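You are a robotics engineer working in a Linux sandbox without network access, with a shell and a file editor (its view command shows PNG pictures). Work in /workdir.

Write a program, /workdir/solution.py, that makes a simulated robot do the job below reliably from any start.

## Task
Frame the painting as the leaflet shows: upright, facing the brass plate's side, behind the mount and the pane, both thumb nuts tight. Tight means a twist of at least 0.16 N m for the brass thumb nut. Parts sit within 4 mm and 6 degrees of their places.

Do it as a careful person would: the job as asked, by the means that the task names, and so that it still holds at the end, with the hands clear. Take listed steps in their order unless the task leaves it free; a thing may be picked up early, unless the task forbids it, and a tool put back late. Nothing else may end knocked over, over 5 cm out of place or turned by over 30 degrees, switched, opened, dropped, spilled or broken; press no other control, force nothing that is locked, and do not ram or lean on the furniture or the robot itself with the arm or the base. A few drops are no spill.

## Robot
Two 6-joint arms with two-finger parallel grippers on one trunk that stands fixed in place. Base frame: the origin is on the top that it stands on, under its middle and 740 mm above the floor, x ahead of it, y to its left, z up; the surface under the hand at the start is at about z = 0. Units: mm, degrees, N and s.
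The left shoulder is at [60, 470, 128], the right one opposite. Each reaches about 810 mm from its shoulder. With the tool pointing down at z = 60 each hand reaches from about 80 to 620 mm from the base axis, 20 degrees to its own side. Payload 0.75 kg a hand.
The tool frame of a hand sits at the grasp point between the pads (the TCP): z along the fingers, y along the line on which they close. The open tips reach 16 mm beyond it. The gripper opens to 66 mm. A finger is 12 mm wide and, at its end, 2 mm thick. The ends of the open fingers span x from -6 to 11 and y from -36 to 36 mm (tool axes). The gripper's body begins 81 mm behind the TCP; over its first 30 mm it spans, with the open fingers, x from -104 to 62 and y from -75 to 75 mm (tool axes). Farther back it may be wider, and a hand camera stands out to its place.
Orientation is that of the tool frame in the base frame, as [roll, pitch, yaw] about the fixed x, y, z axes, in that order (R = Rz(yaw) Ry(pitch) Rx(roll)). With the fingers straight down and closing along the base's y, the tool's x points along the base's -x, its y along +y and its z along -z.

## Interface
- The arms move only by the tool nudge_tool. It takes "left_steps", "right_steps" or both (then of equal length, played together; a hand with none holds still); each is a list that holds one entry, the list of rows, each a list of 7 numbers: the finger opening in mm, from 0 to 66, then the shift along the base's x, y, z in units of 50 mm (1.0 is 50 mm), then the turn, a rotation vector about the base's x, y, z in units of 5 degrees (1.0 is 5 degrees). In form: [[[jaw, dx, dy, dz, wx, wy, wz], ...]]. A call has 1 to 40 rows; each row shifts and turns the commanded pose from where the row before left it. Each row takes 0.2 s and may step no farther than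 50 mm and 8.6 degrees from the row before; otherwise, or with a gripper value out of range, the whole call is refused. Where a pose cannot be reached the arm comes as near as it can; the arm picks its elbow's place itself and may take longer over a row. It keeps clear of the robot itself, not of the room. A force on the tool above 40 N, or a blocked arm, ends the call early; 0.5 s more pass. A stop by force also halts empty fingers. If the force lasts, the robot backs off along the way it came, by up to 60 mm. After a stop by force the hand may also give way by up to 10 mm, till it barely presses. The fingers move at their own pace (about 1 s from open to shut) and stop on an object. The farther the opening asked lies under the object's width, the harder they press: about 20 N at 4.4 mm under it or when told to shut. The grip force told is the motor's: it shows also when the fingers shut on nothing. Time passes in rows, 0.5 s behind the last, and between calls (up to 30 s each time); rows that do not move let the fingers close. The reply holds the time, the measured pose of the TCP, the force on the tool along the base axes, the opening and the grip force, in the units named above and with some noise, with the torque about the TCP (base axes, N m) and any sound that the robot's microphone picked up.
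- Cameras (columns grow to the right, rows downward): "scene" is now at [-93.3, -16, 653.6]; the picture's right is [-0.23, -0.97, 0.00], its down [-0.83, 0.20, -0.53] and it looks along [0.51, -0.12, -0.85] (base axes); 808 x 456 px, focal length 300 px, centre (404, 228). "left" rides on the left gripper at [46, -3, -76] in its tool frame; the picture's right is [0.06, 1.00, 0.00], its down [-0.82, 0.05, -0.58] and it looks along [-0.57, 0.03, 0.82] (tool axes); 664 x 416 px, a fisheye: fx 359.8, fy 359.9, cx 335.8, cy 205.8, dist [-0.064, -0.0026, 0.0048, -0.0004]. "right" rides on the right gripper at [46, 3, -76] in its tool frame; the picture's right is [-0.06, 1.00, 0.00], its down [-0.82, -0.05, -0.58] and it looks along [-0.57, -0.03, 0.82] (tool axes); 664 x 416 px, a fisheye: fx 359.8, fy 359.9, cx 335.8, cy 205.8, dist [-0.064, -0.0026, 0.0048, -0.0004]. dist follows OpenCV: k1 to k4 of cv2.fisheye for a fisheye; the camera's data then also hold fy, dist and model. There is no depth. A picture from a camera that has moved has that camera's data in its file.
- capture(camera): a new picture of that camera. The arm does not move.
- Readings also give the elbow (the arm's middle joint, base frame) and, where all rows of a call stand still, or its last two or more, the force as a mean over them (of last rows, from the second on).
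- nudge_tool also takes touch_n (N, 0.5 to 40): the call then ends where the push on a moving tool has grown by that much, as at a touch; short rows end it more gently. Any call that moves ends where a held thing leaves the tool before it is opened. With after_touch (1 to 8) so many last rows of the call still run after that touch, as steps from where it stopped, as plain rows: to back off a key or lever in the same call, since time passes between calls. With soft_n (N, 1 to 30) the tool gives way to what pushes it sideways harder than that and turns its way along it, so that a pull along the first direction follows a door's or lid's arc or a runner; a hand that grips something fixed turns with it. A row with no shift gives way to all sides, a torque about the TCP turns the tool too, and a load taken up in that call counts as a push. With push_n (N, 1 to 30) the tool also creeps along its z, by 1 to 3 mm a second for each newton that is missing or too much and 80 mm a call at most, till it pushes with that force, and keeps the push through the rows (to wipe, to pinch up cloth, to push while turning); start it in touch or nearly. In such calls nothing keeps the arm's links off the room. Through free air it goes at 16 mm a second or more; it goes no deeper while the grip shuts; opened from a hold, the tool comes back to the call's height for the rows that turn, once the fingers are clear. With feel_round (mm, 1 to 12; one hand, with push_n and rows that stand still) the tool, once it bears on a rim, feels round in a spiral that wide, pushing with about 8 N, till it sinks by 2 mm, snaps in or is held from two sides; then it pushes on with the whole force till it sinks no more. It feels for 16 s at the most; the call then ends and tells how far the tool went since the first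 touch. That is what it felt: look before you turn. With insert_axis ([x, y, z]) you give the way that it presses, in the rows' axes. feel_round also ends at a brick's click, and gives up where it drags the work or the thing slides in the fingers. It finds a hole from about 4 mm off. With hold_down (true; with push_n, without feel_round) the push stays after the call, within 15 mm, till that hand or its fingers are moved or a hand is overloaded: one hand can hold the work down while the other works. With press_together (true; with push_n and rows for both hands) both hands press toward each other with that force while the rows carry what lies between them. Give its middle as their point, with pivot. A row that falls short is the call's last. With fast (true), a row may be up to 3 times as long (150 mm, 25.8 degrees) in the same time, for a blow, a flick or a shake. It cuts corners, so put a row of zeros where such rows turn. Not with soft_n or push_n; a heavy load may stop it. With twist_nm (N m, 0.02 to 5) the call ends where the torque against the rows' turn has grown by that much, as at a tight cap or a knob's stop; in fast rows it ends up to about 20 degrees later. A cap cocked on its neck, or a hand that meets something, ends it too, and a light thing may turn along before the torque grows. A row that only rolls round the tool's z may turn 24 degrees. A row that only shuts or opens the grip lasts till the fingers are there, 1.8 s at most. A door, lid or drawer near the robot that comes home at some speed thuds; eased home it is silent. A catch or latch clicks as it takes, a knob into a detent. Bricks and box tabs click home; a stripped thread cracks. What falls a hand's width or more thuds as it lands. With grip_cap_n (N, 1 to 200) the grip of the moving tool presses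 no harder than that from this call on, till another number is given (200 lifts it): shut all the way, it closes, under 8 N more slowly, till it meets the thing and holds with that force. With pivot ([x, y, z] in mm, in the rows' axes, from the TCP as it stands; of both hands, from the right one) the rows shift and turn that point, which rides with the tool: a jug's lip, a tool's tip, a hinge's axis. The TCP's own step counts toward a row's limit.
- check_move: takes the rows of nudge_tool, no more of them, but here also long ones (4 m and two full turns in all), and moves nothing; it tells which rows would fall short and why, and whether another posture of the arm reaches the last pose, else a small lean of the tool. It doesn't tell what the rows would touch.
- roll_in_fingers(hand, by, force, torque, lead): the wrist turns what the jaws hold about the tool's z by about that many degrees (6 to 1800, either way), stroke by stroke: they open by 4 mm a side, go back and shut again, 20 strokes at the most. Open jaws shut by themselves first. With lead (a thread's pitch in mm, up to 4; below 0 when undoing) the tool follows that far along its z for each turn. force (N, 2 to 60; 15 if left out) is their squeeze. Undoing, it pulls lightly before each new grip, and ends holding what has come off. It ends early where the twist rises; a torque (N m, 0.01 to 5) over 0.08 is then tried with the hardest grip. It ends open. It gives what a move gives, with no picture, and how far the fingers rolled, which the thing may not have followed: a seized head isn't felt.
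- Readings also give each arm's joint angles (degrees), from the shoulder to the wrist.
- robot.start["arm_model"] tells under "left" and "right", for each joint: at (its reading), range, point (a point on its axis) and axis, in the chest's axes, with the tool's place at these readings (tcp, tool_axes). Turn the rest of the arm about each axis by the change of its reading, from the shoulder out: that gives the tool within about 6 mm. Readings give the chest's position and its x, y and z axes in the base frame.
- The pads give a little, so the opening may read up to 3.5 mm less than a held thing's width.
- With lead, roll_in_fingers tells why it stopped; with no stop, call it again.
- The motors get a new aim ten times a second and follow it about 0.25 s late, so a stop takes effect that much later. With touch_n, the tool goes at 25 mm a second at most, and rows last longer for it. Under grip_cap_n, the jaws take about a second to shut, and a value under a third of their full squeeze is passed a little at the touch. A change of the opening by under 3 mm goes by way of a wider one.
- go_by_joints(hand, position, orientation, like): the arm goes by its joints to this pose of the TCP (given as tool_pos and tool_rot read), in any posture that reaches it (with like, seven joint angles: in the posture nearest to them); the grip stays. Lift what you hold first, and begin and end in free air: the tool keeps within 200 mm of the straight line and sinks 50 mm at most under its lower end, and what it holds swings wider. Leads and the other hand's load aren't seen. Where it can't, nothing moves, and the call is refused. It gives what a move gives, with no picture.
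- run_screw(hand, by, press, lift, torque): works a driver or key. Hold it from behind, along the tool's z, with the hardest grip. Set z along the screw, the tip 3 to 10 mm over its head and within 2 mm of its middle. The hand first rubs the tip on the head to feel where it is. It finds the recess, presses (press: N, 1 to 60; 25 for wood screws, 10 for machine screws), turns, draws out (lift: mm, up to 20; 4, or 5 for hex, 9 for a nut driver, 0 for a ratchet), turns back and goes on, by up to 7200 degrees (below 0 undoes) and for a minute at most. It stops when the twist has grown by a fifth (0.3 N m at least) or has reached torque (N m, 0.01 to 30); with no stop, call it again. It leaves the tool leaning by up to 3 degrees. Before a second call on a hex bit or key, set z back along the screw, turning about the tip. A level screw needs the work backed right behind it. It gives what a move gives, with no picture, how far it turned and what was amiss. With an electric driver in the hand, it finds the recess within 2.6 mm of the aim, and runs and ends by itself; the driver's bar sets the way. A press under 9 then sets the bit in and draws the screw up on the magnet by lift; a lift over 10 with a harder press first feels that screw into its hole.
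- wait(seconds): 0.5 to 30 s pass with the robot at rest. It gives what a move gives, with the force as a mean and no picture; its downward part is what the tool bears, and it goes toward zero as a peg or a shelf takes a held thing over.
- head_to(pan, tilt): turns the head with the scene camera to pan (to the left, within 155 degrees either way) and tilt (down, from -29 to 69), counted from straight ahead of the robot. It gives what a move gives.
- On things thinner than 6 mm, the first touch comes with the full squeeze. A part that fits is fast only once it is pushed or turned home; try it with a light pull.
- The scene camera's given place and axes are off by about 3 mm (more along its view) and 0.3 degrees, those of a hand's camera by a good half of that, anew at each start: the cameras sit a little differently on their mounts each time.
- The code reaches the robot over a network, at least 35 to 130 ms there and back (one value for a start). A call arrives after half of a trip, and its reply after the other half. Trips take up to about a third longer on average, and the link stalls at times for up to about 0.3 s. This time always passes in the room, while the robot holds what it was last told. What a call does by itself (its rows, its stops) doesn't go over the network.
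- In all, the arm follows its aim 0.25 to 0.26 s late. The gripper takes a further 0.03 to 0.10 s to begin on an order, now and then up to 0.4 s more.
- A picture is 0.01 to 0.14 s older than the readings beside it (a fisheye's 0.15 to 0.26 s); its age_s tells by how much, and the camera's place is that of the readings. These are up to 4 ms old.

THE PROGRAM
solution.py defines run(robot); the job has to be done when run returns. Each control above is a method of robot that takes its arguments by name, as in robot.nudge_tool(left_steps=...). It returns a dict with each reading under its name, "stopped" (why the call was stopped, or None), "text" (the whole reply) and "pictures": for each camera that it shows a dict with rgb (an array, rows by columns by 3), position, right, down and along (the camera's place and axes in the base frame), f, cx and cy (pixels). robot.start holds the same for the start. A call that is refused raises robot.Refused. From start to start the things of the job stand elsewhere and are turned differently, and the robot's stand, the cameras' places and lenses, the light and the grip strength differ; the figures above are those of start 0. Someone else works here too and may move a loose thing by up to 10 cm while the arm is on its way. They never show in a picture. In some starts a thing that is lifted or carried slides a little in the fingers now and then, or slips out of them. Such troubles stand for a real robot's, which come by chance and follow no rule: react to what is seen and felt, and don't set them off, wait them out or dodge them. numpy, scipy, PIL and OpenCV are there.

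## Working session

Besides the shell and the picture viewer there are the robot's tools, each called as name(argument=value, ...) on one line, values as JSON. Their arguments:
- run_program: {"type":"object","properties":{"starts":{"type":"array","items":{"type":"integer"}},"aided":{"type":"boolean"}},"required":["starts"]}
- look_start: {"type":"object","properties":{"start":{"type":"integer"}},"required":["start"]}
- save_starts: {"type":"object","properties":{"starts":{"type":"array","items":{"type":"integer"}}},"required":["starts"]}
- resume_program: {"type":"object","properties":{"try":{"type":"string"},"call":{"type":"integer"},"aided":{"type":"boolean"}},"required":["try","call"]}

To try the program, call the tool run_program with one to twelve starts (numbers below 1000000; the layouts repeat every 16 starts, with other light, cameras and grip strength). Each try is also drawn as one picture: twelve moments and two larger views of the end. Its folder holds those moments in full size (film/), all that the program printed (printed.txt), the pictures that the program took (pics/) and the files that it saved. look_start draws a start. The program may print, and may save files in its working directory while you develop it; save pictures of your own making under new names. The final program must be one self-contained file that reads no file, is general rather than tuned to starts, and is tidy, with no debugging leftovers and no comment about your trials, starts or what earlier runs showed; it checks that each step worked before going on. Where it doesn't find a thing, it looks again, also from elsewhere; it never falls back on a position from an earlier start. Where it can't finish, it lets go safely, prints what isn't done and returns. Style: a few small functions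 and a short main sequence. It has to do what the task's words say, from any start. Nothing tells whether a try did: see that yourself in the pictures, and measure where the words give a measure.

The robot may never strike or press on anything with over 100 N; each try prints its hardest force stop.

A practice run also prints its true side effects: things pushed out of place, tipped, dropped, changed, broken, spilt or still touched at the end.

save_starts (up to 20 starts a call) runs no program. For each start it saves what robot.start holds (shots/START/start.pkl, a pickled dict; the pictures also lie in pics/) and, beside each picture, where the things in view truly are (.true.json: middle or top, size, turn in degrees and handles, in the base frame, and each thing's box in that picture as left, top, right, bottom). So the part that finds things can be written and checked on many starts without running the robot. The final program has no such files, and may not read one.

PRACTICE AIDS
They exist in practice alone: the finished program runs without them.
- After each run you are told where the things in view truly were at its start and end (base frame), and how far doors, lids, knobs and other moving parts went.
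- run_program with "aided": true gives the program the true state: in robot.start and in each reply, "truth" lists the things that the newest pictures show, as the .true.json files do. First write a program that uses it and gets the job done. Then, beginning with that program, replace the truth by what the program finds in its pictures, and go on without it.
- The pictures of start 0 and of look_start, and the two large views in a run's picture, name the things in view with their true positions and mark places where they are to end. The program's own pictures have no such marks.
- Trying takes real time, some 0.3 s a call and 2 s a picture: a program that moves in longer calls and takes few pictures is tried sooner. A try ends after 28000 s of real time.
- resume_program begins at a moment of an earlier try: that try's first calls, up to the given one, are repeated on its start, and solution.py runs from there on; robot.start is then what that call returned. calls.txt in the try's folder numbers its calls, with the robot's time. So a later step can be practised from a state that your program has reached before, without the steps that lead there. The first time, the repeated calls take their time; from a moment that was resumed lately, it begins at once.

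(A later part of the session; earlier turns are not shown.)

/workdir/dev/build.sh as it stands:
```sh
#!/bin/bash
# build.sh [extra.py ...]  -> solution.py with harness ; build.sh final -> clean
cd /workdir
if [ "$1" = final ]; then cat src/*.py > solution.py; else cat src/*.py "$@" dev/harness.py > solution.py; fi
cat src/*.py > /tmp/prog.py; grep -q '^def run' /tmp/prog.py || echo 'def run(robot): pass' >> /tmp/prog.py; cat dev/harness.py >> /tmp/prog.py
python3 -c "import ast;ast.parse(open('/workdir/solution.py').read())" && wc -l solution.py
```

```bash
cd /workdir && cat src/e_motion.py; cat dev/t_dry.py | head -80
```

```text
# ---------------------------------------------------------------- getting about

BACK_OFF = 55.0  # from this far behind a grip the hand looks at a thing and comes in
HAND_CORNERS = skin(HAND_BODY, 200)
BODY_GAP = 92.0  # the robot does not let a hand come nearer to its own shoulder's axis


class Room:
    """The free space round an arm."""

    def __init__(self, world, arm, without=()):
        self.arm = arm
        things = world.known(without)
        self.loads = [(inverse(arm.pose()) @ thing.pose(), thing.shape.hull) for thing in things if thing.parent is arm]
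        self.points = np.vstack([apply(thing.pose(), thing.shape.skin) for thing in things if thing.parent is not arm]
                                + [apply(pose, skin(boxes, 45)) for pose, boxes in world.body(arm)])
        self.high = self.points[self.points[:, 2] > 150]
        self.column = apply(arm.shoulder, grid([0], [0], range(-120, 60, 15)))

    def clearance(self, q, opening=66):
        *limbs, (tool, hand) = self.arm.bulk(q, opening)
        laden = Boxes([(tool, hand)] + [(tool @ pose, hull) for pose, hull in self.loads])
        near = self.points[norm(self.points - tool[:3, 3], axis=1) < 280]
        as_read = Boxes([(self.arm.shoulder @ links(q)[2], hand)])
        return min(laden.distance(near), laden.lowest() + 8, apply(tool, HAND_CORNERS)[:, 2].min(),
                   Boxes(limbs).distance(self.high), 2 * (as_read.distance(self.column) - BODY_GAP))


def raised(arm, q, height, pull):
    """The joints with the tool lifted to the height, drawn in by the pull and as much more as it takes."""
    pose = arm.pose(q)
    pose[2, 3] = max(pose[2, 3], height)
    outward = turn("z", q[0])[:3, 0]
    pull = np.clip((apply(pose, (0, 0, -HAND)) - arm.shoulder[:3, 3]) @ outward - 190, 0, pull)
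    for more in range(0, 300, 10):
        q = arm.solve(shift(*-(pull + more) * outward) @ pose)
        if q[2] > JOINT_LOW[2]:
            break
    return np.clip(q, JOINT_LOW, JOINT_HIGH)


def travel(world, arm, pose):
    """Go to the pose through free air, over whatever stands in the way."""
    arm.regain_step()
    room, start, goal = Room(world, arm), arm.joints(), arm.solve(pose)
    if leeway(goal) < -4:
        raise Trouble(f"the {arm.name} arm does not reach")
    opening = max(arm.jaw, arm.opening())
    ends = [(arm.pose(q)[:3, 3], 0.7 * room.clearance(q, opening)) for q in (start, goal)]

    def shortfall(way):
        steps = [q for a, b in zip([start] + way, way) for q in np.linspace(a, b, 2 + int(abs(b - a).max() / 3))]
        return max(min([32] + [free + 0.2 * norm(arm.pose(q)[:3, 3] - at) for at, free in ends])
                   - room.clearance(q, opening) for q in steps)

    def over(height, pull):
        return [raised(arm, q, height - drop, pull * (drop == 0))
                for q, drop in ((start, 140), (start, 70), (start, 0), (goal, 0), (goal, 70), (goal, 140))]

    options = []
    for height, pull in ((0, 0), (110, 0), (180, 0), (250, 0), (310, 0), (310, 100), (360, 0), (360, 130), (330, 300)):
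        way = over(height, pull) + [goal]
        options.append((shortfall(way), way))
        if options[-1][0] <= 0:
            break
    worst, way = min(options, key=first_item)
    if worst > 18:
        raise Trouble(f"the {arm.name} arm has no free way")
    arm.drive(way)
    arm.regain_step()


def tuck(world, arm):
    """Put the arm where it is in nobody's way."""
    pose = arm.shoulder @ turn("z", 5 * arm.side) @ shift(200, 0, 175) @ DOWN
    if norm((pose - arm.pose())[:3, 3]) > 40:
        travel(world, arm, pose)


def clear_view(world):
    """Before anything is known: draw both arms up, in and aside."""
    for arm in world.arms:
        arm.regain_step()
        arm.jaw, q = 66, arm.joints()
        arm.drive([raised(arm, q, 290, 0), raised(arm, q, 305, 500)])
        tuck(world, arm)


def go_and_face(world, arm, target, stances):
    """Point the hand's camera at the target from the first stance that is free and within reach."""
    room = Room(world, arm)
    for stance in stances:
        pose = arm.viewpoint(target, *stance)
        q = arm.solve(pose)
        if leeway(q) > 3 and room.clearance(q) > 45:
            arm.jaw = 66
            travel(world, arm, pose)
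            return True
    return False


def calibrate(world, arm):
    """Learn the errors of an arm and its camera from its fingers and from views of the plinth."""
    seen = 0
    for number, (tilt, roll) in enumerate(((10, 0), (35, -70), (5, 80), (45, 10), (20, 40), (20, -40))):
        stances = [(distance, tilt + more, roll) for distance in (290, 340) for more in (0, 10, 20, 30)]
        if seen == 4 or not go_and_face(world, arm, apply(world.plinth.pose(), (0, 0, 45)), stances):
            continue
        if number == 0:
            fingers = Thing("fingers", fingers_shape(arm.opening()), world.belief)
            fingers.put(arm.pose(), (0.4, 0.3, 0.7, 0.3, 0.3, 0.3), arm, arm.pose())
            world.observe(View(world.link.picture(arm.name), arm), fingers)
        view = arm.view()
        fit = world.fit(view, world.plinth)
        if fit.quality > 0.6:
            world.accept(view, world.plinth, fit)
            seen += 1
    if seen < 3:
        raise Trouble(f"the {arm.name} hand's camera does not find the plinth")


def look_around(world, found):
    """Survey the table with the head's camera, and from ever more places with the hands', until found()."""
    for arm in world.arms:
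        tuck(world, arm)
    for pan, tilt in ((0, 55), (-20, 62), (20, 62), (0, 55)):
        world.link.call("head_to", pan=pan, tilt=tilt)
        world.survey(world.head)
        if pan == 0 and found():
            return True
    for arm, ys in zip(world.arms[::-1], ((-420, -220, -30), (30, 220, 420))):
        for y, x in product(ys, (190, 400)):
            stances = [(distance, tilt, roll) for roll in (0, 90, -90) for distance in (380, 440) for tilt in (-15, 0, 20)]
            if not found() and go_and_face(world, arm, np.array([x, y, 0]), stances):
                world.survey(arm)
        tuck(world, arm)
    return found()


def look_at_fallen(world, thing):
    """See how a thing lies that may have fallen: a side from above, a nut from close by and from three sides."""
    arm, is_nut, votes = world.arms[int(thing.middle()[1] < 0)], thing in world.nuts, Counter()
    rounds = [product((250, 310), (0, 20), (0, 90, -90))]
    if is_nut:
        rounds = [product((175, 220, 270), (25, 12, 0), [0], np.add(swing, (0, 20, -20))) for swing in (55, -55, 0)]
    for stances in rounds:
        if go_and_face(world, arm, thing.middle(), stances):
            view, = world.look([arm], thing)
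            if not (is_nut and world.identify(view, thing, votes)):
                world.search(view, thing)
    thing.strayed = False
    tuck(world, arm)


# ---------------------------------------------------------------- choosing an arm and a grip

def feasible(options, most=None):
    """The first so many options whose cost, their first item, is finite; the cheapest comes first."""
    return sorted(islice((option for option in options if option[0] < np.inf), most), key=first_item)


def comes_from_above(tool):
    """Whether the fingers close level at the pose, and the hand's body stays off the table."""
    return tool[2, 2] < 0.1 and abs(tool[2, 1]) < 0.2 and apply(tool, HAND_CORNERS)[:, 2].min() > 8


class Planner:
    """Chooses how a thing is to be taken, and a place to set it down if one grip does not serve."""

    def __init__(self, world, thing):
        self.world, self.thing = world, thing
        self.rooms = {arm: Room(world, arm, [thing]) for arm in world.arms}
        grips = [grip for grip in thing.shape.grips if comes_from_above(thing.pose() @ grip.pose)]
        self.ways = list(product(world.arms, grips))

    def cost(self, arm, grip, pose, rise=35, back=BACK_OFF, with_room=True):
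        """The cost of holding the thing at the pose, of lifting it from there and of backing off."""
        tool = pose @ grip.pose
        if not comes_from_above(tool):
            return np.inf
        joints = []
        for place in (shift(z=rise) @ tool, tool, tool @ shift(z=-back)):
            joints.append(arm.solve(place))
            if leeway(joints[-1]) < 1:
                return np.inf
        free = min(self.rooms[arm].clearance(q, grip.opening) for q in joints) if with_room else 30
        strain = 5 / (min(map(leeway, joints)) + 2) + max(55 - joints[1][2], 0) / 25 + (lean(tool) / 50) ** 2
        return grip.cost / 2 + strain + (10 / free) ** 2 if free > 1.5 else np.inf

    def options(self, poses, *moves):
        """For each way to hold the thing: its cost at the best of the poses, the arm, the grip and that pose's number."""
        found = []
        for arm, grip in self.ways:
            rough = feasible((self.cost(arm, grip, pose, *moves, with_room=False), k) for k, pose in enumerate(poses))
            found += feasible(((self.cost(arm, grip, poses[k], *moves), arm, grip, k) for _, k in rough), 12)[:1]
        return feasible(found)

    def options_at(self, seat):
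        """The options for letting the thing into the seat. A nut can be turned only with the tool upright."""
        low, most = min(seat.entry, 30), 1 if self.thing in self.world.nuts else 40
        found = self.options([shift(z=low) @ pose for pose in seat.poses()], seat.hover - low, 15)
        return [option for option in found if lean(option[2].pose) < most]

    def free_places(self, rest):
        """Poses on the table where the thing would rest well clear of all else."""
        points = np.vstack([room.points for room in self.rooms.values()])[::3] * (1, 1, 0)
        spots = grid(range(130, 460, 40), range(-340, 261, 40))
        poses = [shift(x, y) @ turn("z", yaw) @ rest for x, y in spots for yaw in range(0, 360, 30)
                 if norm(points[:, :2] - (x, y), axis=1).min() > 55]
        return [pose for pose in poses if Boxes([(pose, self.thing.shape.hull)]).distance(points) > 35]

    def choose(self, seat):
        """Returns the cost, the arm, the grip, and either the number of the seat's pose or a pose on the table."""
        pose, rests = self.thing.pose(), self.thing.shape.rests
        takes = self.options([pose])
        if is_upright(pose):
            gives = self.options_at(seat)
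        else:  # one grip turns it by a quarter at the most
            places = self.free_places(rests[0] if lean(pose) > 75 else rests[1])[::5]
            gives = [(cost, arm, grip, places[number]) for cost, arm, grip, number in self.options(places)]
        plans = [(a + b, arm, grip, goal) for a, arm, grip, _ in takes for b, other_arm, other_grip, goal in gives
                 if arm is other_arm and grip is other_grip]
        if takes and gives and min(map(first_item, plans), default=np.inf) > takes[0][0] + gives[0][0] + 4:
            plans += self.by_way_of_the_table(takes, gives)
        return min(plans, key=first_item, default=(np.inf, None, None, None))

    def by_way_of_the_table(self, takes, gives):
        def plan(place, with_room):
            first, second = [min(((cost + self.cost(arm, grip, place, with_room=with_room), arm, grip)
                                  for cost, arm, grip, _ in ends), key=first_item) for ends in (takes[:6], gives[:6])]
            return 2.5 + first[0] + second[0], first[1], first[2], place

        _, rest = self.thing.shape.resting(self.thing.pose())
        rough = feasible(plan(place, False) for place in self.free_places(rest))
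        return feasible((plan(place, True) for *_, place in rough), 25)


# dry run with ideal kinematics and no pictures: catches crashes and path trouble
from t_plan import *
import traceback
def dry(n):
    w=mk(n); S=pickle.load(open(f'/workdir/shots/{n}/start.pkl','rb')); N=[0,0]; worst=[]
    def call(control,**k):
        N[0]+=1
        for a in w.arms:
            if a.name+'_steps' in k:
                rows=np.array(k[a.name+'_steps'][0]); N[1]+=len(rows); assert norm(rows[:,1:4],axis=1).max()<=1 and norm(rows[:,4:],axis=1).max()*5<=(8.6 if rows[:,1:4].any() else 24),rows
                setq(w,a,a.shoulder@links(a.command)[2]); w.link.reading[a.name+'_gripper_width']=a.jaw or W[0]
        return dict(w.link.reading,stopped='torque' if 'twist_nm' in k else None)
    w.link.call=call; w.look=lambda *a,**k:[0]; w.track=w.confirm=w.search=w.observe=w.survey=lambda *a:True; w.plinth_seen=True; W=[0]
    for a in w.arms: a.lag=lambda q,d:np.zeros(6); a.command=a.joints()
    op=prog.pick
    def pk(world,arm,thing,grip,r): W[0]=grip.width; return op(world,arm,thing,grip,r)
    prog.pick=pk; ow=prog.post_watcher
    def pw(*a): r=ow(*a); worst.append(len(r)); return r
    prog.post_watcher=pw; t0=time.time()
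    try:
        for seat in seats(w): seat.holds=lambda t:True; fill(w,seat)
    except Trouble as e: print(seat.name,e,[f.name for f in traceback.extract_tb(e.__traceback__)][2:])
    prog.pick=op; prog.post_watcher=ow
    print(n,N,worst,'%.0fs'%(time.time()-t0),flush=True)
for n in map(int,sys.argv[1:]): dry(n)
```

```bash
cd /workdir && dev/build.sh && cd dev && (time python3 t_dry.py 0 1 2 3) 2>&1 | tail -20
```

```text
1952 solution.py
0 [150, 1714] [1, 1, 1, 1, 1, 1] 19s
1 [152, 1775] [1, 1, 1, 1, 1, 1, 1] 24s
2 [155, 1753] [1, 1, 1, 1, 1, 1, 1] 13s
3 [155, 1777] [1, 1, 1, 1, 1, 1, 1] 16s

real	1m13.719s
user	1m11.723s
sys	0m1.272s
```

```bash
cd /workdir && cat src/a_shapes.py
```

```text
"""Assemble the box frame: sides, painting, mount, pane, top rail and two thumb nuts.

Models of the parts are fitted to the edges in the pictures. One Kalman filter holds the poses
of all things together with the errors of the arms and cameras. Lengths are mm, angles degrees.
"""
from collections import Counter
from contextlib import suppress
from copy import copy
from functools import cached_property, partial
from itertools import islice, product
from math import acos, atan2, cos, degrees, hypot, radians, sin
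from operator import itemgetter

import cv2
import numpy as np
from scipy.linalg import block_diag
from scipy.spatial.transform import Rotation
from scipy.special import expit

norm = np.linalg.norm
first_item = itemgetter(0)


class Trouble(Exception):
    """A step did not work out; it may be tried again."""


class Missing(Trouble):
    """A thing is nowhere to be seen, so that trying again is of no use."""


# ---------------------------------------------------------------- poses (4 x 4 matrices)

def shift(x=0.0, y=0.0, z=0.0):
    T = np.eye(4)
    T[:3, 3] = x, y, z
    return T


def turn(axis, angle):
    i, j = {"x": (1, 2), "y": (2, 0), "z": (0, 1)}[axis]
    T = np.eye(4)
    T[i, i] = T[j, j] = cos(radians(angle))
    T[j, i] = sin(radians(angle))
    T[i, j] = -T[j, i]
    return T


def inverse(T):
    U = np.eye(4)
    U[:3, :3] = T[:3, :3].T
    U[:3, 3] = -T[:3, 3] @ T[:3, :3]
    return U


def apply(T, points):
    return np.asarray(points, float) @ T[:3, :3].T + T[:3, 3]


def twist(x):
    """The pose for a shift and a rotation vector."""
    T = shift(*x[:3])
    T[:3, :3] = cv2.Rodrigues(np.radians(np.asarray(x[3:], float)))[0]
    return T


def untwist(T):
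    return np.r_[T[:3, 3], Rotation.from_matrix(T[:3, :3]).as_rotvec(degrees=True)]


def lean(T):
    """The angle between a pose's z axis and the vertical."""
    return degrees(acos(min(1.0, abs(T[2, 2]))))


def is_upright(T):
    return T[2, 2] > 0.7


def level(T):
    """The pose set upright on the table."""
    return shift(*T[:2, 3]) @ turn("z", degrees(atan2(T[1, 0], T[0, 0])))


def grid(*axes):
    return np.array(list(product(*axes)), float)


def rings(profile, count):
    """Points round the z axis, one ring for each radius and height."""
    angles = np.arange(count) * 2 * np.pi / count
    return np.array([[(radius * cos(a), radius * sin(a), z) for a in angles] for radius, z in profile])


DOWN = turn("y", 180)


class Boxes:
    """A set of posed boxes, given as (pose, [(low corner, high corner), ...]) pairs."""

    def __init__(self, groups):
        items = [(T, np.array(box, float)) for T, boxes in groups for box in boxes]
        self.poses = np.array([T @ shift(*box.mean(0)) for T, box in items]).reshape(-1, 4, 4)
        self.half = np.array([abs(box[1] - box[0]) / 2 for _, box in items]).reshape(-1, 1, 3)

    def local(self, points):
        return (points - self.poses[:, None, :3, 3]) @ self.poses[:, :3, :3]

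    def distance(self, points):
        gap = np.maximum(abs(self.local(points)) - self.half, 0)
        return np.sqrt((gap * gap).sum(-1).min(initial=1e6))

    def hide(self, points, eye, margin):
        """Which of the points the boxes, grown by the margin, hide from the eye."""
        start = self.local(points)
        way = self.local(eye[None]) - start + 1e-9
        a, b = (-self.half - margin - start) / way, (self.half + margin - start) / way
        near, far = np.minimum(a, b).max(-1), np.maximum(a, b).min(-1)
        return ((near < far) & (far > 0) & (near < 1)).any(0)

    def lowest(self):
        return (self.poses[:, 2, 3] - (abs(self.poses[:, 2, :3]) * self.half[:, 0]).sum(1)).min()

    def lattices(self):
        steps = grid(*[np.linspace(-1, 1, 5)] * 3)
        return [apply(T, steps * half) for T, half in zip(self.poses, self.half)]


def skin(boxes, step):
    """Points on the faces of the boxes, at most a step apart."""
    found = []
    for low, high in boxes:
        points = grid(*(np.linspace(a, b, int(np.ceil(abs(b - a) / step)) + 1) for a, b in zip(low, high)))
        found.append(points[(np.isclose(points, low) | np.isclose(points, high)).any(1)])
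    return np.vstack(found)


# ---------------------------------------------------------------- the parts
# Each origin is at the part's foot. The frame's x runs from its brass plate to its back.

ROD_Y, ROD_TOP, SILL, BED = 86.5, 166.0, 34.0, 36.0
SIDE_HEIGHT, SHEET_HEIGHT, RAIL_HEIGHT, NUT_HEIGHT, LIP = 104.0, 102.0, 21.0, 21.0, 5.0
GROOVE_PITCH, SLOT_PITCH, SLOT_FLOOR = 9.4, 55.0, 14.0
PAD = np.array([3.5, 0, 9])  # the middle of the finger pads, in tool axes


class Shape:
    """What is known of a part: its bulk, its edges, its colours, how it can rest and where it can be gripped."""

    def __init__(self, boxes=(), hull=None, dark=True):
        self.boxes = list(boxes)
        self.hull = hull or self.boxes
        self.dark = dark
        self.edges = np.zeros((0, 4, 3))
        self.bars = np.zeros((0, 7))
        self.dome = None
        self.glass = False
        self.tints = []
        self.bores = []
        self.grips = []
        self.rests = [np.eye(4)]
        self.tips = np.zeros((1, 3))

    def line(self, a, b, count, face=(0, 0, 0), other_face=(0, 0, 0)):
        """An edge from a to b; the face vectors lead from it across the faces that meet there."""
        a, b = np.array(a, float), np.array(b, float)
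        along = (b - a) / norm(b - a)
        new = [(a + t * (b - a), along, face, other_face) for t in np.arange(1, count + 1) / (count + 1)]
        self.edges = np.vstack([self.edges, new])

    def outline(self, low, high, counts):
        """The twelve edges of a box."""
        box = np.array([low, high], float)
        for axis, i, j in product(range(3), (0, 1), (0, 1)):
            u, v = (axis + 1) % 3, (axis + 2) % 3
            ends, faces = box.copy(), np.zeros((2, 3))
            ends[:, u], ends[:, v] = box[i, u], box[j, v]
            faces[0, u], faces[1, v] = box[1 - i, u] - box[i, u], box[1 - j, v] - box[j, v]
            if counts[axis]:
                self.line(*ends, counts[axis], *faces)

    def circle(self, centre, radius, count):
        for angle in np.arange(count) * 360 / count:
            out, along = turn("z", angle)[:3, :2].T
            self.edges = np.vstack([self.edges, [(centre + radius * out, along, -radius * out, -radius * out)]])

    def bar(self, a, b, radius, count):
        along = np.subtract(b, a) / norm(np.subtract(b, a))
        self.bars = np.vstack([self.bars, [[*p, *along, radius] for p in np.linspace(a, b, count)]])

    def grip(self, point, width, opening, headings, tilts, cost=0.0):
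        for heading, tilt in product(headings, sorted({s * tilt % 360 for tilt in tilts for s in (1, -1)})):
            pose = shift(*point) @ turn("z", heading) @ turn("y", -tilt) @ DOWN @ shift(*-PAD)
            self.grips.append(Grip(pose, width, opening, cost))

    def middle(self):
        return np.mean(self.hull[0], 0)

    def may_fall(self, *attitudes):
        """Besides upright it may rest in these attitudes; each rest has its middle over the origin."""
        points = self.skin if self.dome is None else self.dome
        poses = [T @ shift(*-self.middle()) for T in (np.eye(4), *attitudes)]
        self.rests = [shift(z=-apply(T, points)[:, 2].min()) @ T for T in poses]

    def resting(self, pose):
        """The spot on the table and the rest that together come nearest to the pose."""
        rest = max(self.rests, key=lambda rest: rest[2, :3] @ pose[2, :3])
        return level(pose @ inverse(rest)), rest

    def headings(self, rest, step):
        """The turns about the vertical that make a difference in the rest."""
        return [0] if self.dome is not None and lean(rest) < 45 else range(0, 360, step)

    def samples(self, eye, pixel):
        """The edge points as seen from the eye: place, direction and the two face vectors."""
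        found = [self.edges]
        if len(self.bars):
            at, along = self.bars[:, :3], self.bars[:, 3:6]
            across = np.cross(along, at - eye)
            across /= norm(across, axis=1, keepdims=True)
            radius = self.bars[:, 6] * (abs(across[:, 0]) if self.glass else 1)
            across *= np.maximum(radius, 1.25 * pixel)[:, None]
            found += [np.stack([at + s * across, along, -2 * s * across, -2 * s * across], 1)[radius > 0.15 * pixel]
                      for s in (1, -1)]
        if self.dome is not None:
            found.append(self.silhouette(eye))
        return np.vstack(found)

    def silhouette(self, eye, count=36):
        """Evenly spaced edge points round the outline of a turned part."""
        sight, u, v = np.linalg.svd([self.dome.mean(0) - eye])[2]
        flat = (self.dome - eye) @ np.c_[u, v] / abs((self.dome - eye) @ sight)[:, None]
        loop = cv2.convexHull(np.float32(flat * 1000), returnPoints=False).ravel()
        loop = np.r_[loop, loop[0]]
        way = np.r_[0, norm(np.diff(flat[loop], axis=0), axis=1).cumsum()]

        def along(values, lead):
            places = (np.arange(count) + lead) * way[-1] / count
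            return np.transpose([np.interp(places, way, column) for column in values[loop].T])

        tangents = along(flat, 0.9) - along(flat, 0.1)
        tangents /= norm(tangents, axis=1, keepdims=True)
        inward = 10 * tangents @ [v, -u]
        return np.stack([along(self.dome, 0.5), tangents @ [u, v], inward, inward], 1)

    @cached_property
    def skin(self):
        return skin(self.hull, 14)


class Grip:
    """A pose of the tool in a part's frame, with the part's width there and the opening to come with."""

    def __init__(self, pose, width, opening, cost):
        self.pose, self.width, self.opening, self.cost = pose, width, opening, cost


TILTS = (0, 10, 20, 28, 36)


def plinth_shape():
    slate = (-42.9, -118, 0), (42.9, 118, 20)
    rods = [((-1.8, y - 1.8, SILL), (1.8, y + 1.8, ROD_TOP)) for y in (ROD_Y, -ROD_Y)]
    lips = [((s * 20, -99, SILL), (s * 22, 99, 38.8)) for s in (1, -1)]
    shape = Shape([slate, ((-22, -99, 20), (22, 99, SILL)), ((-13, -78, SILL), (13, 78, 38.5))] + lips + rods,
                  [slate, ((-22, -99, 20), (22, 99, 39))] + rods)
    shape.outline(*slate, (10, 20, 2))
    for s in (1, -1):
        shape.line((s * 22, -99, 20), (s * 22, 99, 20), 16, (s * 21, 0, 0), (0, 0, 19))
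        shape.line((s * 22, -99, 38.8), (s * 22, 99, 38.8), 16)
        shape.line((-18, s * 99, 20), (18, s * 99, 20), 5, (0, s * 19, 0), (0, 0, 14))
        shape.line((-18, s * 99, SILL), (18, s * 99, SILL), 5)
        shape.bar((0, s * ROD_Y, 42), (0, s * ROD_Y, 162), 2.55, 14)
    shape.tints = [("slate", grid((-38, 0, 38), (-112, 112), [20])), ("slate", grid([-35], (-70, 0, 70), [20])),
                   ("walnut", grid((-15, 15), (-93, -50, 0, 50, 93), [35])), ("brass", grid([-43], (-15, 0, 15), [10]))]
    shape.dark = False
    return shape


def side_shape():
    top = SIDE_HEIGHT
    ribs = [(-17, -11.6), (-7.2, -2.2), (2.2, 7.2), (11.6, 17)]
    shape = Shape([((-8.5, -17, 0), (8.5, 17, top))] + [((-16.5, a, 0), (-8.5, b, top - 3)) for a, b in ribs]
                  + [((-16.5, s * 14, 0), (-8.5, s * 17, top)) for s in (1, -1)],
                  [((-16.5, -17, 0), (8.5, 17, top))])
    for z, along in ((0, (0, 0, top)), (top, (0, 0, -top))):
        shape.line((8.5, -17, z), (8.5, 17, z), 9, (-17, 0, 0), along)
        shape.circle(np.array([0, 0, z]), 3.9, 10)
        for s in (1, -1):
            shape.line((-16.5, s * 17, z), (8.5, s * 17, z), 7, (0, -s * 34, 0), along)
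            shape.line((-16.5, s * 14, z), (-16.5, s * 17, z), 1, (25, 0, 0), along)
            shape.line((-16.5, s * 3.7, z), (-16.5, s * 5.7, z), 1, (25, 0, 0), along)
        for y in (-GROOVE_PITCH, 0, GROOVE_PITCH):
            shape.line((-8.5, y - 2, z), (-8.5, y + 2, z), 1, (17, 0, 0), along)
    for s in (1, -1):
        shape.line((8.5, s * 17, 0), (8.5, s * 17, top), 12, (-25, 0, 0), (0, -s * 34, 0))
        shape.line((-16.5, s * 17, 0), (-16.5, s * 17, top), 12, (25, 0, 0), (0, -s * 34, 0))
        for y, rib in ((2.2, 5), (7.2, -5), (11.6, 5.4)):
            shape.line((-16.5, s * y, 0), (-16.5, s * y, top), 4, (0, s * rib, 0), (0, -s * rib, 0))
    shape.tints = [("walnut", grid((-14, -4, 6), (-14, 0, 14), (3, 27, 52, 77, 101)))]
    shape.grip((-3, 0, top - 19), 34, 58, (0, 180), TILTS)
    shape.grip((-4, 0, top - 19), 25, 50, (90, 270), (0, 15), cost=4)
    for width, headings in ((34, (0, 180)), (25, (90, 270))):
        shape.grip((-4, 0, top - 32), width, width + 24, headings, (55, 65, 75, 90), cost=2)
        for z in (20, top / 2, top - 20):
            shape.grip((-4, 0, z), width, width + 12, headings, (90, 110), cost=3)
    shape.bores = [(shift(z=top), 3.9)]
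    shape.may_fall(*(turn(axis, angle) for axis in "xy" for angle in (90, -90)))
    return shape


def sheet_shape(kind):
    top = SHEET_HEIGHT
    plate = (-1.5, -76, 0), (1.5, 76, top)
    shape = Shape([plate] if kind == "painting" else [], [plate], dark=False)
    if kind == "pane":
        shape.glass = shape.dark = True
        for s, z in ((1, 0), (-1, top)):
            shape.bar((0, -72, z), (0, 72, z), 1.5, 13)
            shape.bar((0, s * 76, 5), (0, s * 76, top - 5), 1.5, 7)
            for y in (-76.5, 76.5):
                shape.line((-1, y, z), (1, y, z), 3, (0, -y, 0), (0, -y, 0))
        shape.tints = [("glass", grid([0], np.linspace(-72, 72, 9), [top - 1]))]
    else:
        shape.outline(*plate, (1, 18, 13))
    if kind == "mount":
        shape.outline((-1.5, -55, 18), (1.5, 55, top - 18), (0, 9, 6))
        shape.boxes = [((-1.5, s * 55, 0), (1.5, s * 76, top)) for s in (1, -1)]
        shape.boxes += [((-1.5, -76, z), (1.5, 76, z + 18)) for z in (0, top - 18)]
        shape.tints = [("cream", np.vstack([grid([0], (-70, -35, 0, 35, 70), [94]), grid([0], (-68, 68), (50, 72))]))]
    if kind == "painting":
        shape.tints = [("brass", grid([-1.5], (-70, -35, 0, 35, 70), [36]))]
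    shape.grip((0, 0, top - 10), 3, 24, (90, 270), TILTS)
    shape.tips = grid([0], (-73, 73), [0])
    return shape


def rail_shape():
    top = RAIL_HEIGHT
    lips = [((s * 20, -99, 0), (s * 22, 99, LIP + 1)) for s in (1, -1)]
    shape = Shape([((-22, -99, LIP), (22, 99, top))] + lips, [((-22, -99, 0), (22, 99, top))])
    for s in (1, -1):
        shape.circle(np.array([0, s * ROD_Y, top]), 3.5, 8)
        shape.line((s * 22, -99, top), (s * 22, 99, top), 24, (-s * 44, 0, 0), (0, 0, -top))
        shape.line((s * 22, -99, 0), (s * 22, 99, 0), 18, (-s * 44, 0, 0), (0, 0, top))
        shape.line((-22, s * 99, top), (22, s * 99, top), 9, (0, -s * 99, 0), (0, 0, LIP - top))
        shape.line((-18, s * 99, LIP), (18, s * 99, LIP), 6, (0, -s * 99, 0), (0, 0, top - LIP))
        for t in (1, -1):
            shape.line((s * 22, t * 99, 0), (s * 22, t * 99, top), 3, (-s * 44, 0, 0), (0, -t * 99, 0))
    shape.tints = [("walnut", grid((-19, 0, 19), np.linspace(-96, 96, 7), (3, 19)))]
    shape.grip((0, 0, 12.5), 44, 66, (90, 270), TILTS)
    shape.tips = grid([0], (-ROD_Y, ROD_Y), [LIP])
    return shape


def nut_shape():
    shape = Shape([((-6, -6, 3), (6, 6, 17)), ((-11, -11, 0), (11, 11, 1))],
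                  [((-12, -12, 0), (12, 12, NUT_HEIGHT))], dark=False)
    shape.circle(np.zeros(3), 3.7, 14)
    shape.circle(np.zeros(3), 9.6, 18)
    shape.dome = np.vstack(rings([(9.7, 0), (11.8, 5.3), (11.8, 15.4), (8.8, 19.5), (5, NUT_HEIGHT)], 48))
    shape.tints = [("brass", np.vstack([grid((-6, 6), (-6, 6), (6, 14)), grid([0], (-8, 8), [10])]))]
    shape.grip((0, 0, 9), 24, 48, range(0, 360, 30), (0, 20, 160, 180))
    shape.grip((0, 0, 10), 24, 48, (0, 180), (38, 52, 70, 90, 110, 128, 142), cost=2)
    shape.bores = [(DOWN, 3.7)]
    shape.may_fall(turn("y", 90), turn("y", 125), DOWN)
    return shape


def block_shape():
    box = (-75, -50, 0), (75, 50, 30)
    shape = Shape([box], dark=False)
    shape.outline(*box, (12, 10, 2))
    return shape


def leaflet_shape():
    def on_page(heights, ys):
        return grid(heights, ys) @ np.array([(143, 0, 265), (0, 1, 0)])

    shape = Shape([], [((18 * k, -210, 0), (193, 210, 33 * (k + 1))) for k in range(8)], dark=False)
    shape.skin = on_page(np.linspace(0, 1, 11), range(-210, 211, 30))
    corners = on_page((0.003, 1), (-210, 210))
    for a, b in ((0, 1), (1, 3), (3, 2), (2, 0)):
        shape.line(corners[a], corners[b], 20)
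    shape.tints = [("walnut", on_page((0.13, 0.19), range(-140, -50, 20))),
                   ("paper", on_page((0.03, 0.3, 0.6, 0.9), (-204, 204))), ("paper", on_page([0.97], (-100, 0)))]
    return shape


def finger_outline(opening, side):
    """A finger's outline as its hand's camera sees it, in tool axes."""
    points = [(24, 62, -36), (24, 17, -33), (17.6, 21.8, -29.4), (8.4, 2.7, 16), (9.2, 0.1, 16.6), (-1.4, 0, 16.3),
              (-15.5, 3.9, -22.9), (-24.6, 6.4, -47.6), (-33, 8.5, -72), (-10, 62, -72)]
    return (np.array(points) + (0, opening / 2, 0)) * (1, side, 1)


def fingers_shape(opening):
    shape = Shape(dark=False)
    for side, (k, count) in product((1, -1), ((2, 14), (4, 5), (5, 10), (6, 8))):
        shape.line(*finger_outline(opening, side)[k:k + 2], count)
    return shape


def joined(parts):
    """One shape out of (pose, shape) pairs."""
    whole = Shape(dark=False)
    for T, shape in parts:
        offset = T[:3, 3]
        whole.boxes += [np.array(box) + offset for box in shape.boxes]
        whole.edges = np.vstack([whole.edges, shape.edges + np.vstack([offset, np.zeros((3, 3))])])
        whole.bars = np.vstack([whole.bars, shape.bars + np.r_[offset, np.zeros(4)]])
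        whole.tints += [(tint, points + offset) for tint, points in shape.tints]
    return whole
```

```bash
cd /workdir && cat src/b_vision.py
```

```text
# ---------------------------------------------------------------- pictures

class View:
    """One picture with its lens, and the camera that took it."""

    def __init__(self, picture, camera):
        self.camera = camera
        self.focal = np.array([picture["f"], picture.get("fy", picture["f"])])
        self.centre = np.array([picture["cx"], picture["cy"]])
        self.lens = picture["dist"] if picture.get("model") == "fisheye" else None
        self.image = cv2.GaussianBlur(np.asarray(picture["rgb"], np.float32), (0, 0), 0.7)
        self.size = np.array(self.image.shape[1::-1])
        self.free = np.zeros(self.image.shape[:2], np.uint8)
        self.free[4:-4, 4:-4] = 1

    def bend(self, angle):
        square = angle * angle
        return 1 + square * np.polyval(self.lens[::-1], square)

    def project(self, points):
        """Pixels of points given in the camera's axes."""
        if self.lens is None:
            return points[..., :2] / np.maximum(points[..., 2:], 1) * self.focal + self.centre
        radius = norm(points[..., :2], axis=-1, keepdims=True) + 1e-9
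        angle = np.arctan2(radius, points[..., 2:])
        return points[..., :2] * angle * self.bend(np.minimum(angle, 1.5)) / radius * self.focal + self.centre

    def on_plane(self, pixels, height):
        """Where the pixels' rays meet a level plane."""
        flat = (pixels - self.centre) / self.focal
        rays = np.c_[flat, np.ones(len(flat))]
        if self.lens is not None:
            angle = radius = norm(flat, axis=1, keepdims=True) + 1e-9
            for _ in range(8):
                angle = radius / self.bend(angle)
            rays = np.c_[flat / radius * np.sin(angle), np.cos(angle)]
        eye = self.camera.eye()
        rays = rays @ eye[:3, :3].T
        return eye[:3, 3] + rays * (height - eye[2, 3]) / np.minimum(rays[:, 2:], -1e-3)

    def pixels(self, points):
        return self.project(apply(inverse(self.camera.eye()), points))

    def read(self, layer, pixels):
        u = np.clip(np.rint(pixels), 0, self.size - 1).astype(int)
        return layer[u[..., 1], u[..., 0]]

    def cover(self, outline):
        """Leave out what lies behind an outline given in the camera's axes."""
        dense = np.vstack([np.linspace(a, b, 6) for a, b in zip(outline, np.roll(outline, -1, 0))])
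        polygon = [np.rint(self.project(dense)).astype(np.int32)]
        cv2.fillPoly(self.free, polygon, 0)
        cv2.polylines(self.free, polygon, True, 0, 7)

    @cached_property
    def slopes(self):
        """The colour gradients at three scales, coarse to fine."""
        levels = []
        for blur in (3.0, 1.7, 0.8):
            smooth = cv2.GaussianBlur(np.log(self.image + 25), (0, 0), blur) * hypot(blur, 1) / 8
            levels.append(np.dstack([cv2.Sobel(smooth, -1, 1, 0), cv2.Sobel(smooth, -1, 0, 1)]))
        return levels

    @cached_property
    def tints(self):
        """For each material, how well each pixel's colour fits it, judged against the table's colour."""
        pixels = grid(range(0, self.size[0], 6), range(0, self.size[1], 6))
        x, y, _ = self.on_plane(pixels, 0).T
        bench = (x > 0) & (x < 550) & (abs(y) < 520) & (self.read(self.free, pixels) > 0)
        colours = self.read(self.image, pixels[bench] if bench.sum() > 50 else pixels)
        warmth = colours[:, 0] * 1.5 - colours[:, 2]
        table = np.median(colours[warmth >= np.median(warmth)], 0)
        red, light, blue = np.moveaxis(np.log((self.image + 4) / (table + 4)), -1, 0)
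        red, yellow = red - light, light - blue
        grey = expit((-yellow - 0.1) / 0.025)
        glare = 0.7 * expit((light - 0.25) / 0.03)
        return {"walnut": expit((red - 0.06) / 0.025) * expit((-light - 0.3) / 0.08) * expit((0.42 - yellow) / 0.06),
                "brass": np.maximum(expit((yellow - 0.3) / 0.07) * expit((light + 2) / 0.1), glare),
                "slate": grey * expit((-light - 0.4) / 0.06) * expit((light + 1.4) / 0.1),
                "paper": grey * expit((light + 0.6) / 0.08),
                "cream": expit((-yellow - 0.04) / 0.015) * expit((light + 0.8) / 0.08),
                "glass": expit((0.6 * yellow - red - 0.04) / 0.012) * expit((-red - 0.02) / 0.012)
                * expit((light + 0.9) / 0.08),
                "table": (abs(red) < 0.06) & (abs(yellow) < 0.09) & (light > -0.9)}

    @cached_property
    def rims(self):
        """The same view in which only green shows, as darkness: the rim of the pane is green."""
        view = copy(self)
        view.__dict__.pop("slopes", None)
        view.image = np.dstack([100 + np.log(self.image + 40) @ np.float32([195, -260, 65])] * 3).clip(0)
        return view

    def nearest_edges(self, pixels, normals, darker, spread):
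        """For each point, how far along its normal the likeliest edge lies, and how strong it is."""
        reach = np.ceil(2.5 * spread + 1.5)
        steps = np.arange(-reach, reach + 0.1, 0.5)
        sideways = normals[:, None, None, ::-1] * (1, -1) * np.array([-1.3, 0, 1.3])[:, None, None]
        where = pixels[:, None, None] + normals[:, None, None] * steps[:, None] + sideways
        strips = cv2.remap(self.image, where.reshape(len(pixels), -1, 2).astype(np.float32), None,
                           cv2.INTER_CUBIC, borderMode=cv2.BORDER_REPLICATE).reshape(len(pixels), 3, -1, 3).mean(1)
        slope = strips[:, 2:] - strips[:, :-2]
        size = norm(slope, axis=-1)
        middle = size[:, 1:-1]
        strength = middle / (middle + 3 + 0.035 * strips[:, 2:-2].mean(-1))
        strength = strength * np.where(slope[:, 1:-1].sum(-1) * darker[:, None] > 0, 0.6, 1)
        peaks = (middle > size[:, :-2]) & (middle >= size[:, 2:])
        score = peaks * strength ** 2 * np.exp(-0.5 * (steps[2:-2] / spread) ** 2)
        i, j = np.arange(len(pixels)), score.argmax(1)
        a, b, c = size[i, j], size[i, j + 1], size[i, j + 2]
        offset = steps[j + 2] + 0.25 * np.clip((a - c) / (a - 2 * b + c - 1e-9), -1, 1)
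        return offset, strength[i, j] * (score[i, j] > 0.015)


class Fit:
    """A shape's pose in one view, found from a guess (in camera axes) and that guess's covariance."""

    def __init__(self, view, shape, guess, covariance, screens):
        self.view = view.rims if shape.glass else view
        self.shape, self.guess, self.screens = shape, guess, screens
        self.root = np.linalg.cholesky(covariance + 1e-6 * np.eye(6))
        self.bulk = Boxes([(np.eye(4), shape.boxes)])
        self.eye = view.camera.eye()
        self.pose, self.quality, self.rows, self.misses = guess, 0.0, None, None
        *self.expected, self.share = self.edges(guess)

    def edges(self, pose):
        """The visible edge points: pixels, normals, darker sides, motion with the pose, and their share of all."""
        view, eye = self.view, inverse(pose)[:3, 3]
        samples = self.shape.samples(eye, norm(eye) / view.focal[0])
        at, along, face, other_face = np.moveaxis(samples[~self.bulk.hide(samples[:, 0], eye, -0.2)], 1, 0)
        pixels = view.project(apply(pose, at))

        def motion(way):
            return (view.project(apply(pose, at + 0.02 * way)) - pixels) / 0.02

        normals = motion(along)[:, ::-1] * (-1, 1)
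        normals /= norm(normals, axis=1, keepdims=True) + 1e-9
        a, b = (motion(face) * normals).sum(1), (motion(other_face) * normals).sum(1)
        distinct = (a * b >= 0) | (np.minimum(abs(a), abs(b)) > 3)
        keep = distinct & (view.read(view.free, pixels) > 0)
        keep &= ~self.screens.hide(apply(self.eye @ pose, at), self.eye[:3, 3], 0.5)
        darker = np.sign(a) * (a * b > 0) * self.shape.dark
        ways = list(np.eye(3)) + [np.cross(np.radians(axis), at) for axis in np.eye(3)]
        flow = np.stack([motion(way) for way in ways], -1)
        return pixels[keep], normals[keep], darker[keep], flow[keep], keep.sum() / max(distinct.sum(), 1)

    def candidates(self, draws):
        """Poses worth refining, from a random search that narrows from coarse to fine."""
        pixels, normals, darker, flow = self.expected
        if len(pixels) < 8:
            return []
        every = slice(None, None, 1 + len(pixels) // 110)
        pixels, normals, darker, flow = pixels[every], normals[every], darker[every], flow[every] @ self.root
        across = np.einsum("ni,nij->nj", normals, flow)
        _, reach, axes = np.linalg.svd(across / np.sqrt(len(across)), full_matrices=False)
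        if reach[0] < 0.8:
            return [self.guess]
        random = np.random.default_rng(0)
        best = np.zeros((1, 6))
        for level, step in ((0 if reach[0] > 4 else 1, 1e3), (1, 3.0), (1, 1.5), (2, 0.8)):
            noise = random.normal(size=(draws, 6)) * np.minimum(step / (reach + 1e-9), 1.2 if step > 9 else 0.4) @ axes
            tries = np.vstack([best, best[random.integers(len(best), size=draws)] + noise])
            slopes = self.view.read(self.view.slopes[level], pixels + np.moveaxis(flow @ tries.T, -1, 0))
            slope = slopes[..., :3] * normals[:, :1] + slopes[..., 3:] * normals[:, 1:]
            size = norm(slope, axis=-1)
            score = (size / (size + 0.12) * np.where(slope.sum(-1) * darker > 0, 0.5, 1)).mean(1)
            ranked = tries[np.argsort(0.003 * (tries ** 2).sum(1) - score)[:200]]
            best = spaced(ranked, ranked @ axes.T * reach, 1.5, 8)
        return [self.guess] + [self.guess @ twist(self.root @ x) for x in best[:2]]

    def refine(self, pose):
        prior = np.linalg.inv(self.root)
        for spread in (2.2, 1.6, 1.2, 1.0, 1.0):
            pixels, normals, darker, flow, _ = self.edges(pose)
            if len(pixels) < 8:
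                return
            offsets, strength = self.view.nearest_edges(pixels, normals, darker, spread)
            across = np.einsum("ni,nij->nj", normals, flow)
            drift, misses = prior @ untwist(inverse(self.guess) @ pose), offsets
            for _ in range(3):
                weights = strength / np.hypot(0.5 * spread, misses) / np.sqrt(1 + len(pixels) / 60)
                step = np.linalg.lstsq(np.vstack([across * weights[:, None], prior]),
                                       np.r_[offsets * weights, -drift], rcond=None)[0]
                misses = offsets - across @ step
            pose = pose @ twist(step)
        hits = np.clip(strength / 0.5, 0, 1) ** 2 * np.exp(-0.5 * (misses / 0.7) ** 2)
        quality = hits.sum() / (max(len(hits), len(self.expected[0])) + 4) - 0.004 * norm(drift) ** 2
        if quality > self.quality:
            self.pose, self.quality = pose, quality
            basis, self.rows = np.linalg.qr(across * weights[:, None])
            self.misses = basis.T @ (misses * weights)

    def solve(self, draws=700):
        for pose in self.candidates(draws):
            self.refine(pose)
        return self


def spaced(items, places, gap, count):
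    """The first few items whose places lie at least a gap apart."""
    chosen, left = [], np.arange(len(items))
    while len(left) and len(chosen) < count:
        chosen.append(left[0])
        left = left[norm(places[left] - places[left[0]], axis=1) > gap]
    return items[chosen]


def colour_score(view, shape, pose, open_ground, offsets=np.zeros((1, 3))):
    """How well the colours speak for the shape at the pose moved by each offset, from -1 to 1."""
    total = 0
    for tint, points in shape.tints:
        pixels = view.pixels(apply(pose, points) + offsets[:, None])
        total += ((2 * view.read(view.tints[tint], pixels) - 1) * view.read(open_ground, pixels)).sum(1)
    return total / sum(len(points) for _, points in shape.tints)


def bore_score(view, shape, pose):
    """How clearly a bore that should be in plain sight shows its rim, dark within, from -1 to 1."""
    for mouth, radius in shape.bores:
        eye = (inverse(pose @ mouth) @ view.camera.eye())[:3, 3]
        pixels = view.pixels(apply(pose @ mouth, rings([(radius * k / 10, 0) for k in range(1, 17)], 16)))
        if eye[2] > 0.4 * norm(eye) and radius * view.focal[0] > 3 * norm(eye) and view.read(view.free, pixels).all():
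            light = np.log(view.read(view.image, pixels).sum(-1) + 20)
            steps = (light[3:] - light[:-3]).max(0)
            return np.clip((np.percentile(steps, 25) - 0.25) / 0.06, -1, 1)
    return 0.0


def bare_table(view, taken):
    """The part of the picture that shows the table top and none of the given boxes."""
    table = cv2.morphologyEx(view.tints["table"].astype(np.uint8), cv2.MORPH_OPEN, np.ones((7, 7), np.uint8))
    pixels = np.argwhere(table[::3, ::3])[:, ::-1] * 3
    x, y, _ = view.on_plane(pixels, 0).T
    ground = np.zeros_like(table)
    near = pixels[(x > -200) & (x < 800) & (abs(y) < 700)].astype(np.int32)
    if len(near):
        cv2.fillConvexPoly(ground, cv2.convexHull(near), 1)
    back = inverse(view.camera.eye())
    for points in taken.lattices():
        points = apply(back, points)
        ahead = points[points[:, 2] > 0.25 * norm(points, axis=1)]
        if len(ahead):
            polygon = cv2.convexHull(np.rint(view.project(ahead)).astype(np.int32))
            cv2.fillConvexPoly(ground, polygon, 0)
            cv2.polylines(ground, [polygon], True, 0, 2)
    return ground * view.free


def colour_guesses(view, shape, rest, ground, count):
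    """The poses on the table at which the colours speak most for the shape, resting as given."""
    if not shape.tints:
        return []
    tint, points = shape.tints[0]
    anchor = points[len(points) // 2]
    pixels = np.argwhere((view.tints[tint] > 0.5) & (ground > 0))[:, ::-1]
    if not len(pixels):
        return []
    extent = norm(np.ptp(apply(rest, np.vstack([p for _, p in shape.tints]))[:, :2], axis=0))
    step = np.clip(extent / 50, 2.5, 7)
    spots = np.unique(np.rint(view.on_plane(pixels, apply(rest, anchor)[2]) / step), axis=0) * step
    found = []
    for yaw in shape.headings(rest, 4 if extent > 95 else 15):
        pose = turn("z", yaw) @ rest
        offsets = (spots - apply(pose, anchor)) * (1, 1, 0)
        scores = colour_score(view, shape, pose, ground, offsets)
        found.append(np.c_[scores, offsets[:, :2], np.full(len(scores), yaw)][scores > -0.2])
    found = np.vstack(found)
    found = found[np.argsort(-found[:, 0])[:4000]]
    heading = np.radians(found[:, 3:])
    places = np.c_[found[:, 1:3], np.cos(heading) * extent / 2, np.sin(heading) * extent / 2]
    return [shift(x, y) @ turn("z", yaw) @ rest for _, x, y, yaw in spaced(found, places, 4 * step, count)]


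# ---------------------------------------------------------------- what the robot believes

class Belief:
    """A Kalman filter over all small corrections: of the arms, the cameras and the things."""

    def __init__(self):
        self.mean, self.cov = np.zeros(0), np.zeros((0, 0))

    def add(self, sigma):
        part = np.arange(len(self.mean), len(self.mean) + len(sigma))
        self.mean = np.r_[self.mean, np.zeros(len(sigma))]
        self.cov = block_diag(self.cov, np.diag(np.square(sigma)))
        return part

    def reset(self, part, sigma):
        self.mean[part] = self.cov[part] = self.cov[:, part] = 0
        self.cov[part, part] = np.square(sigma)

    def blur(self, part, covariance):
        self.cov[np.ix_(part, part)] += covariance

    def slope(self, pose, parts):
        """How the result of pose() moves, in its own axes, with each of the named corrections."""
        back, slope = inverse(pose()), np.zeros((6, len(self.mean)))
        for k in np.unique(parts):
            self.mean[k] += 1e-3
            D = back @ pose()
            self.mean[k] -= 1e-3
            slope[:, k] = np.r_[D[:3, 3], np.degrees([D[2, 1], D[0, 2], D[1, 0]])] / 1e-3
        return slope

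    def doubt(self, pose, parts):
        slope = self.slope(pose, parts)
        return slope @ self.cov @ slope.T

    def update(self, pose, parts, seen, rows, misses=0.0):
        """Take in that rows times the twist from seen to pose() equals misses, with unit noise."""
        before = self.mean.copy()
        noise = np.eye(len(rows)) + rows @ rows.T * 0.1 ** 2
        for _ in range(3):
            H = rows @ self.slope(pose, parts)
            gain = np.linalg.solve(H @ self.cov @ H.T + noise, H @ self.cov).T
            news = misses - rows @ untwist(inverse(seen) @ pose()) + H @ (self.mean - before)
            self.mean = before + gain @ news
        kept = np.eye(len(before)) - gain @ H
        self.cov = kept @ self.cov @ kept.T + gain @ noise @ gain.T


class Thing:
    """A part whose pose is known relative to its parent: the table (None), an arm or another thing."""

    def __init__(self, name, shape, belief):
        self.name, self.shape, self.belief = name, shape, belief
        self.part = belief.add(np.ones(6))
        self.parent = self.place = self.grip = self.last_foot = None
        self.strayed = False

    def forget(self):
        self.parent = self.place = self.grip = None
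        self.strayed = True

    @property
    def known(self):
        return self.place is not None and (not isinstance(self.parent, Thing) or self.parent.known)

    def pose(self):
        local = self.place @ twist(self.belief.mean[self.part])
        return self.parent.pose() @ local if self.parent else local

    def middle(self):
        return apply(self.pose(), self.shape.middle())

    def on_table(self):
        spot, rest = self.shape.resting(self.pose())
        return spot @ rest

    def parts(self):
        return np.r_[self.part, self.parent.parts()] if self.parent else self.part

    def put(self, pose, sigma, parent=None, axes=None):
        """Believe it at the pose; the sigmas count along the given axes, by default the base's."""
        self.parent, self.place = parent, inverse(parent.pose()) @ pose if parent else pose
        self.last_foot = pose[:2, 3]
        self.belief.reset(self.part, np.zeros(6))
        self.belief.blur(self.part, spread(pose, sigma, axes))


def spread(pose, sigma, axes=None):
    """The covariance in a pose's own axes of shifts along, and turns about, other axes."""
    T = inverse(pose) @ (shift(*pose[:3, 3]) if axes is None else axes)
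    R = T[:3, :3]
    carry = np.block([[R, np.radians(np.cross(T[:3, 3], R.T).T)], [np.zeros((3, 3)), R]])
    return carry @ np.diag(np.square(sigma)) @ carry.T
```

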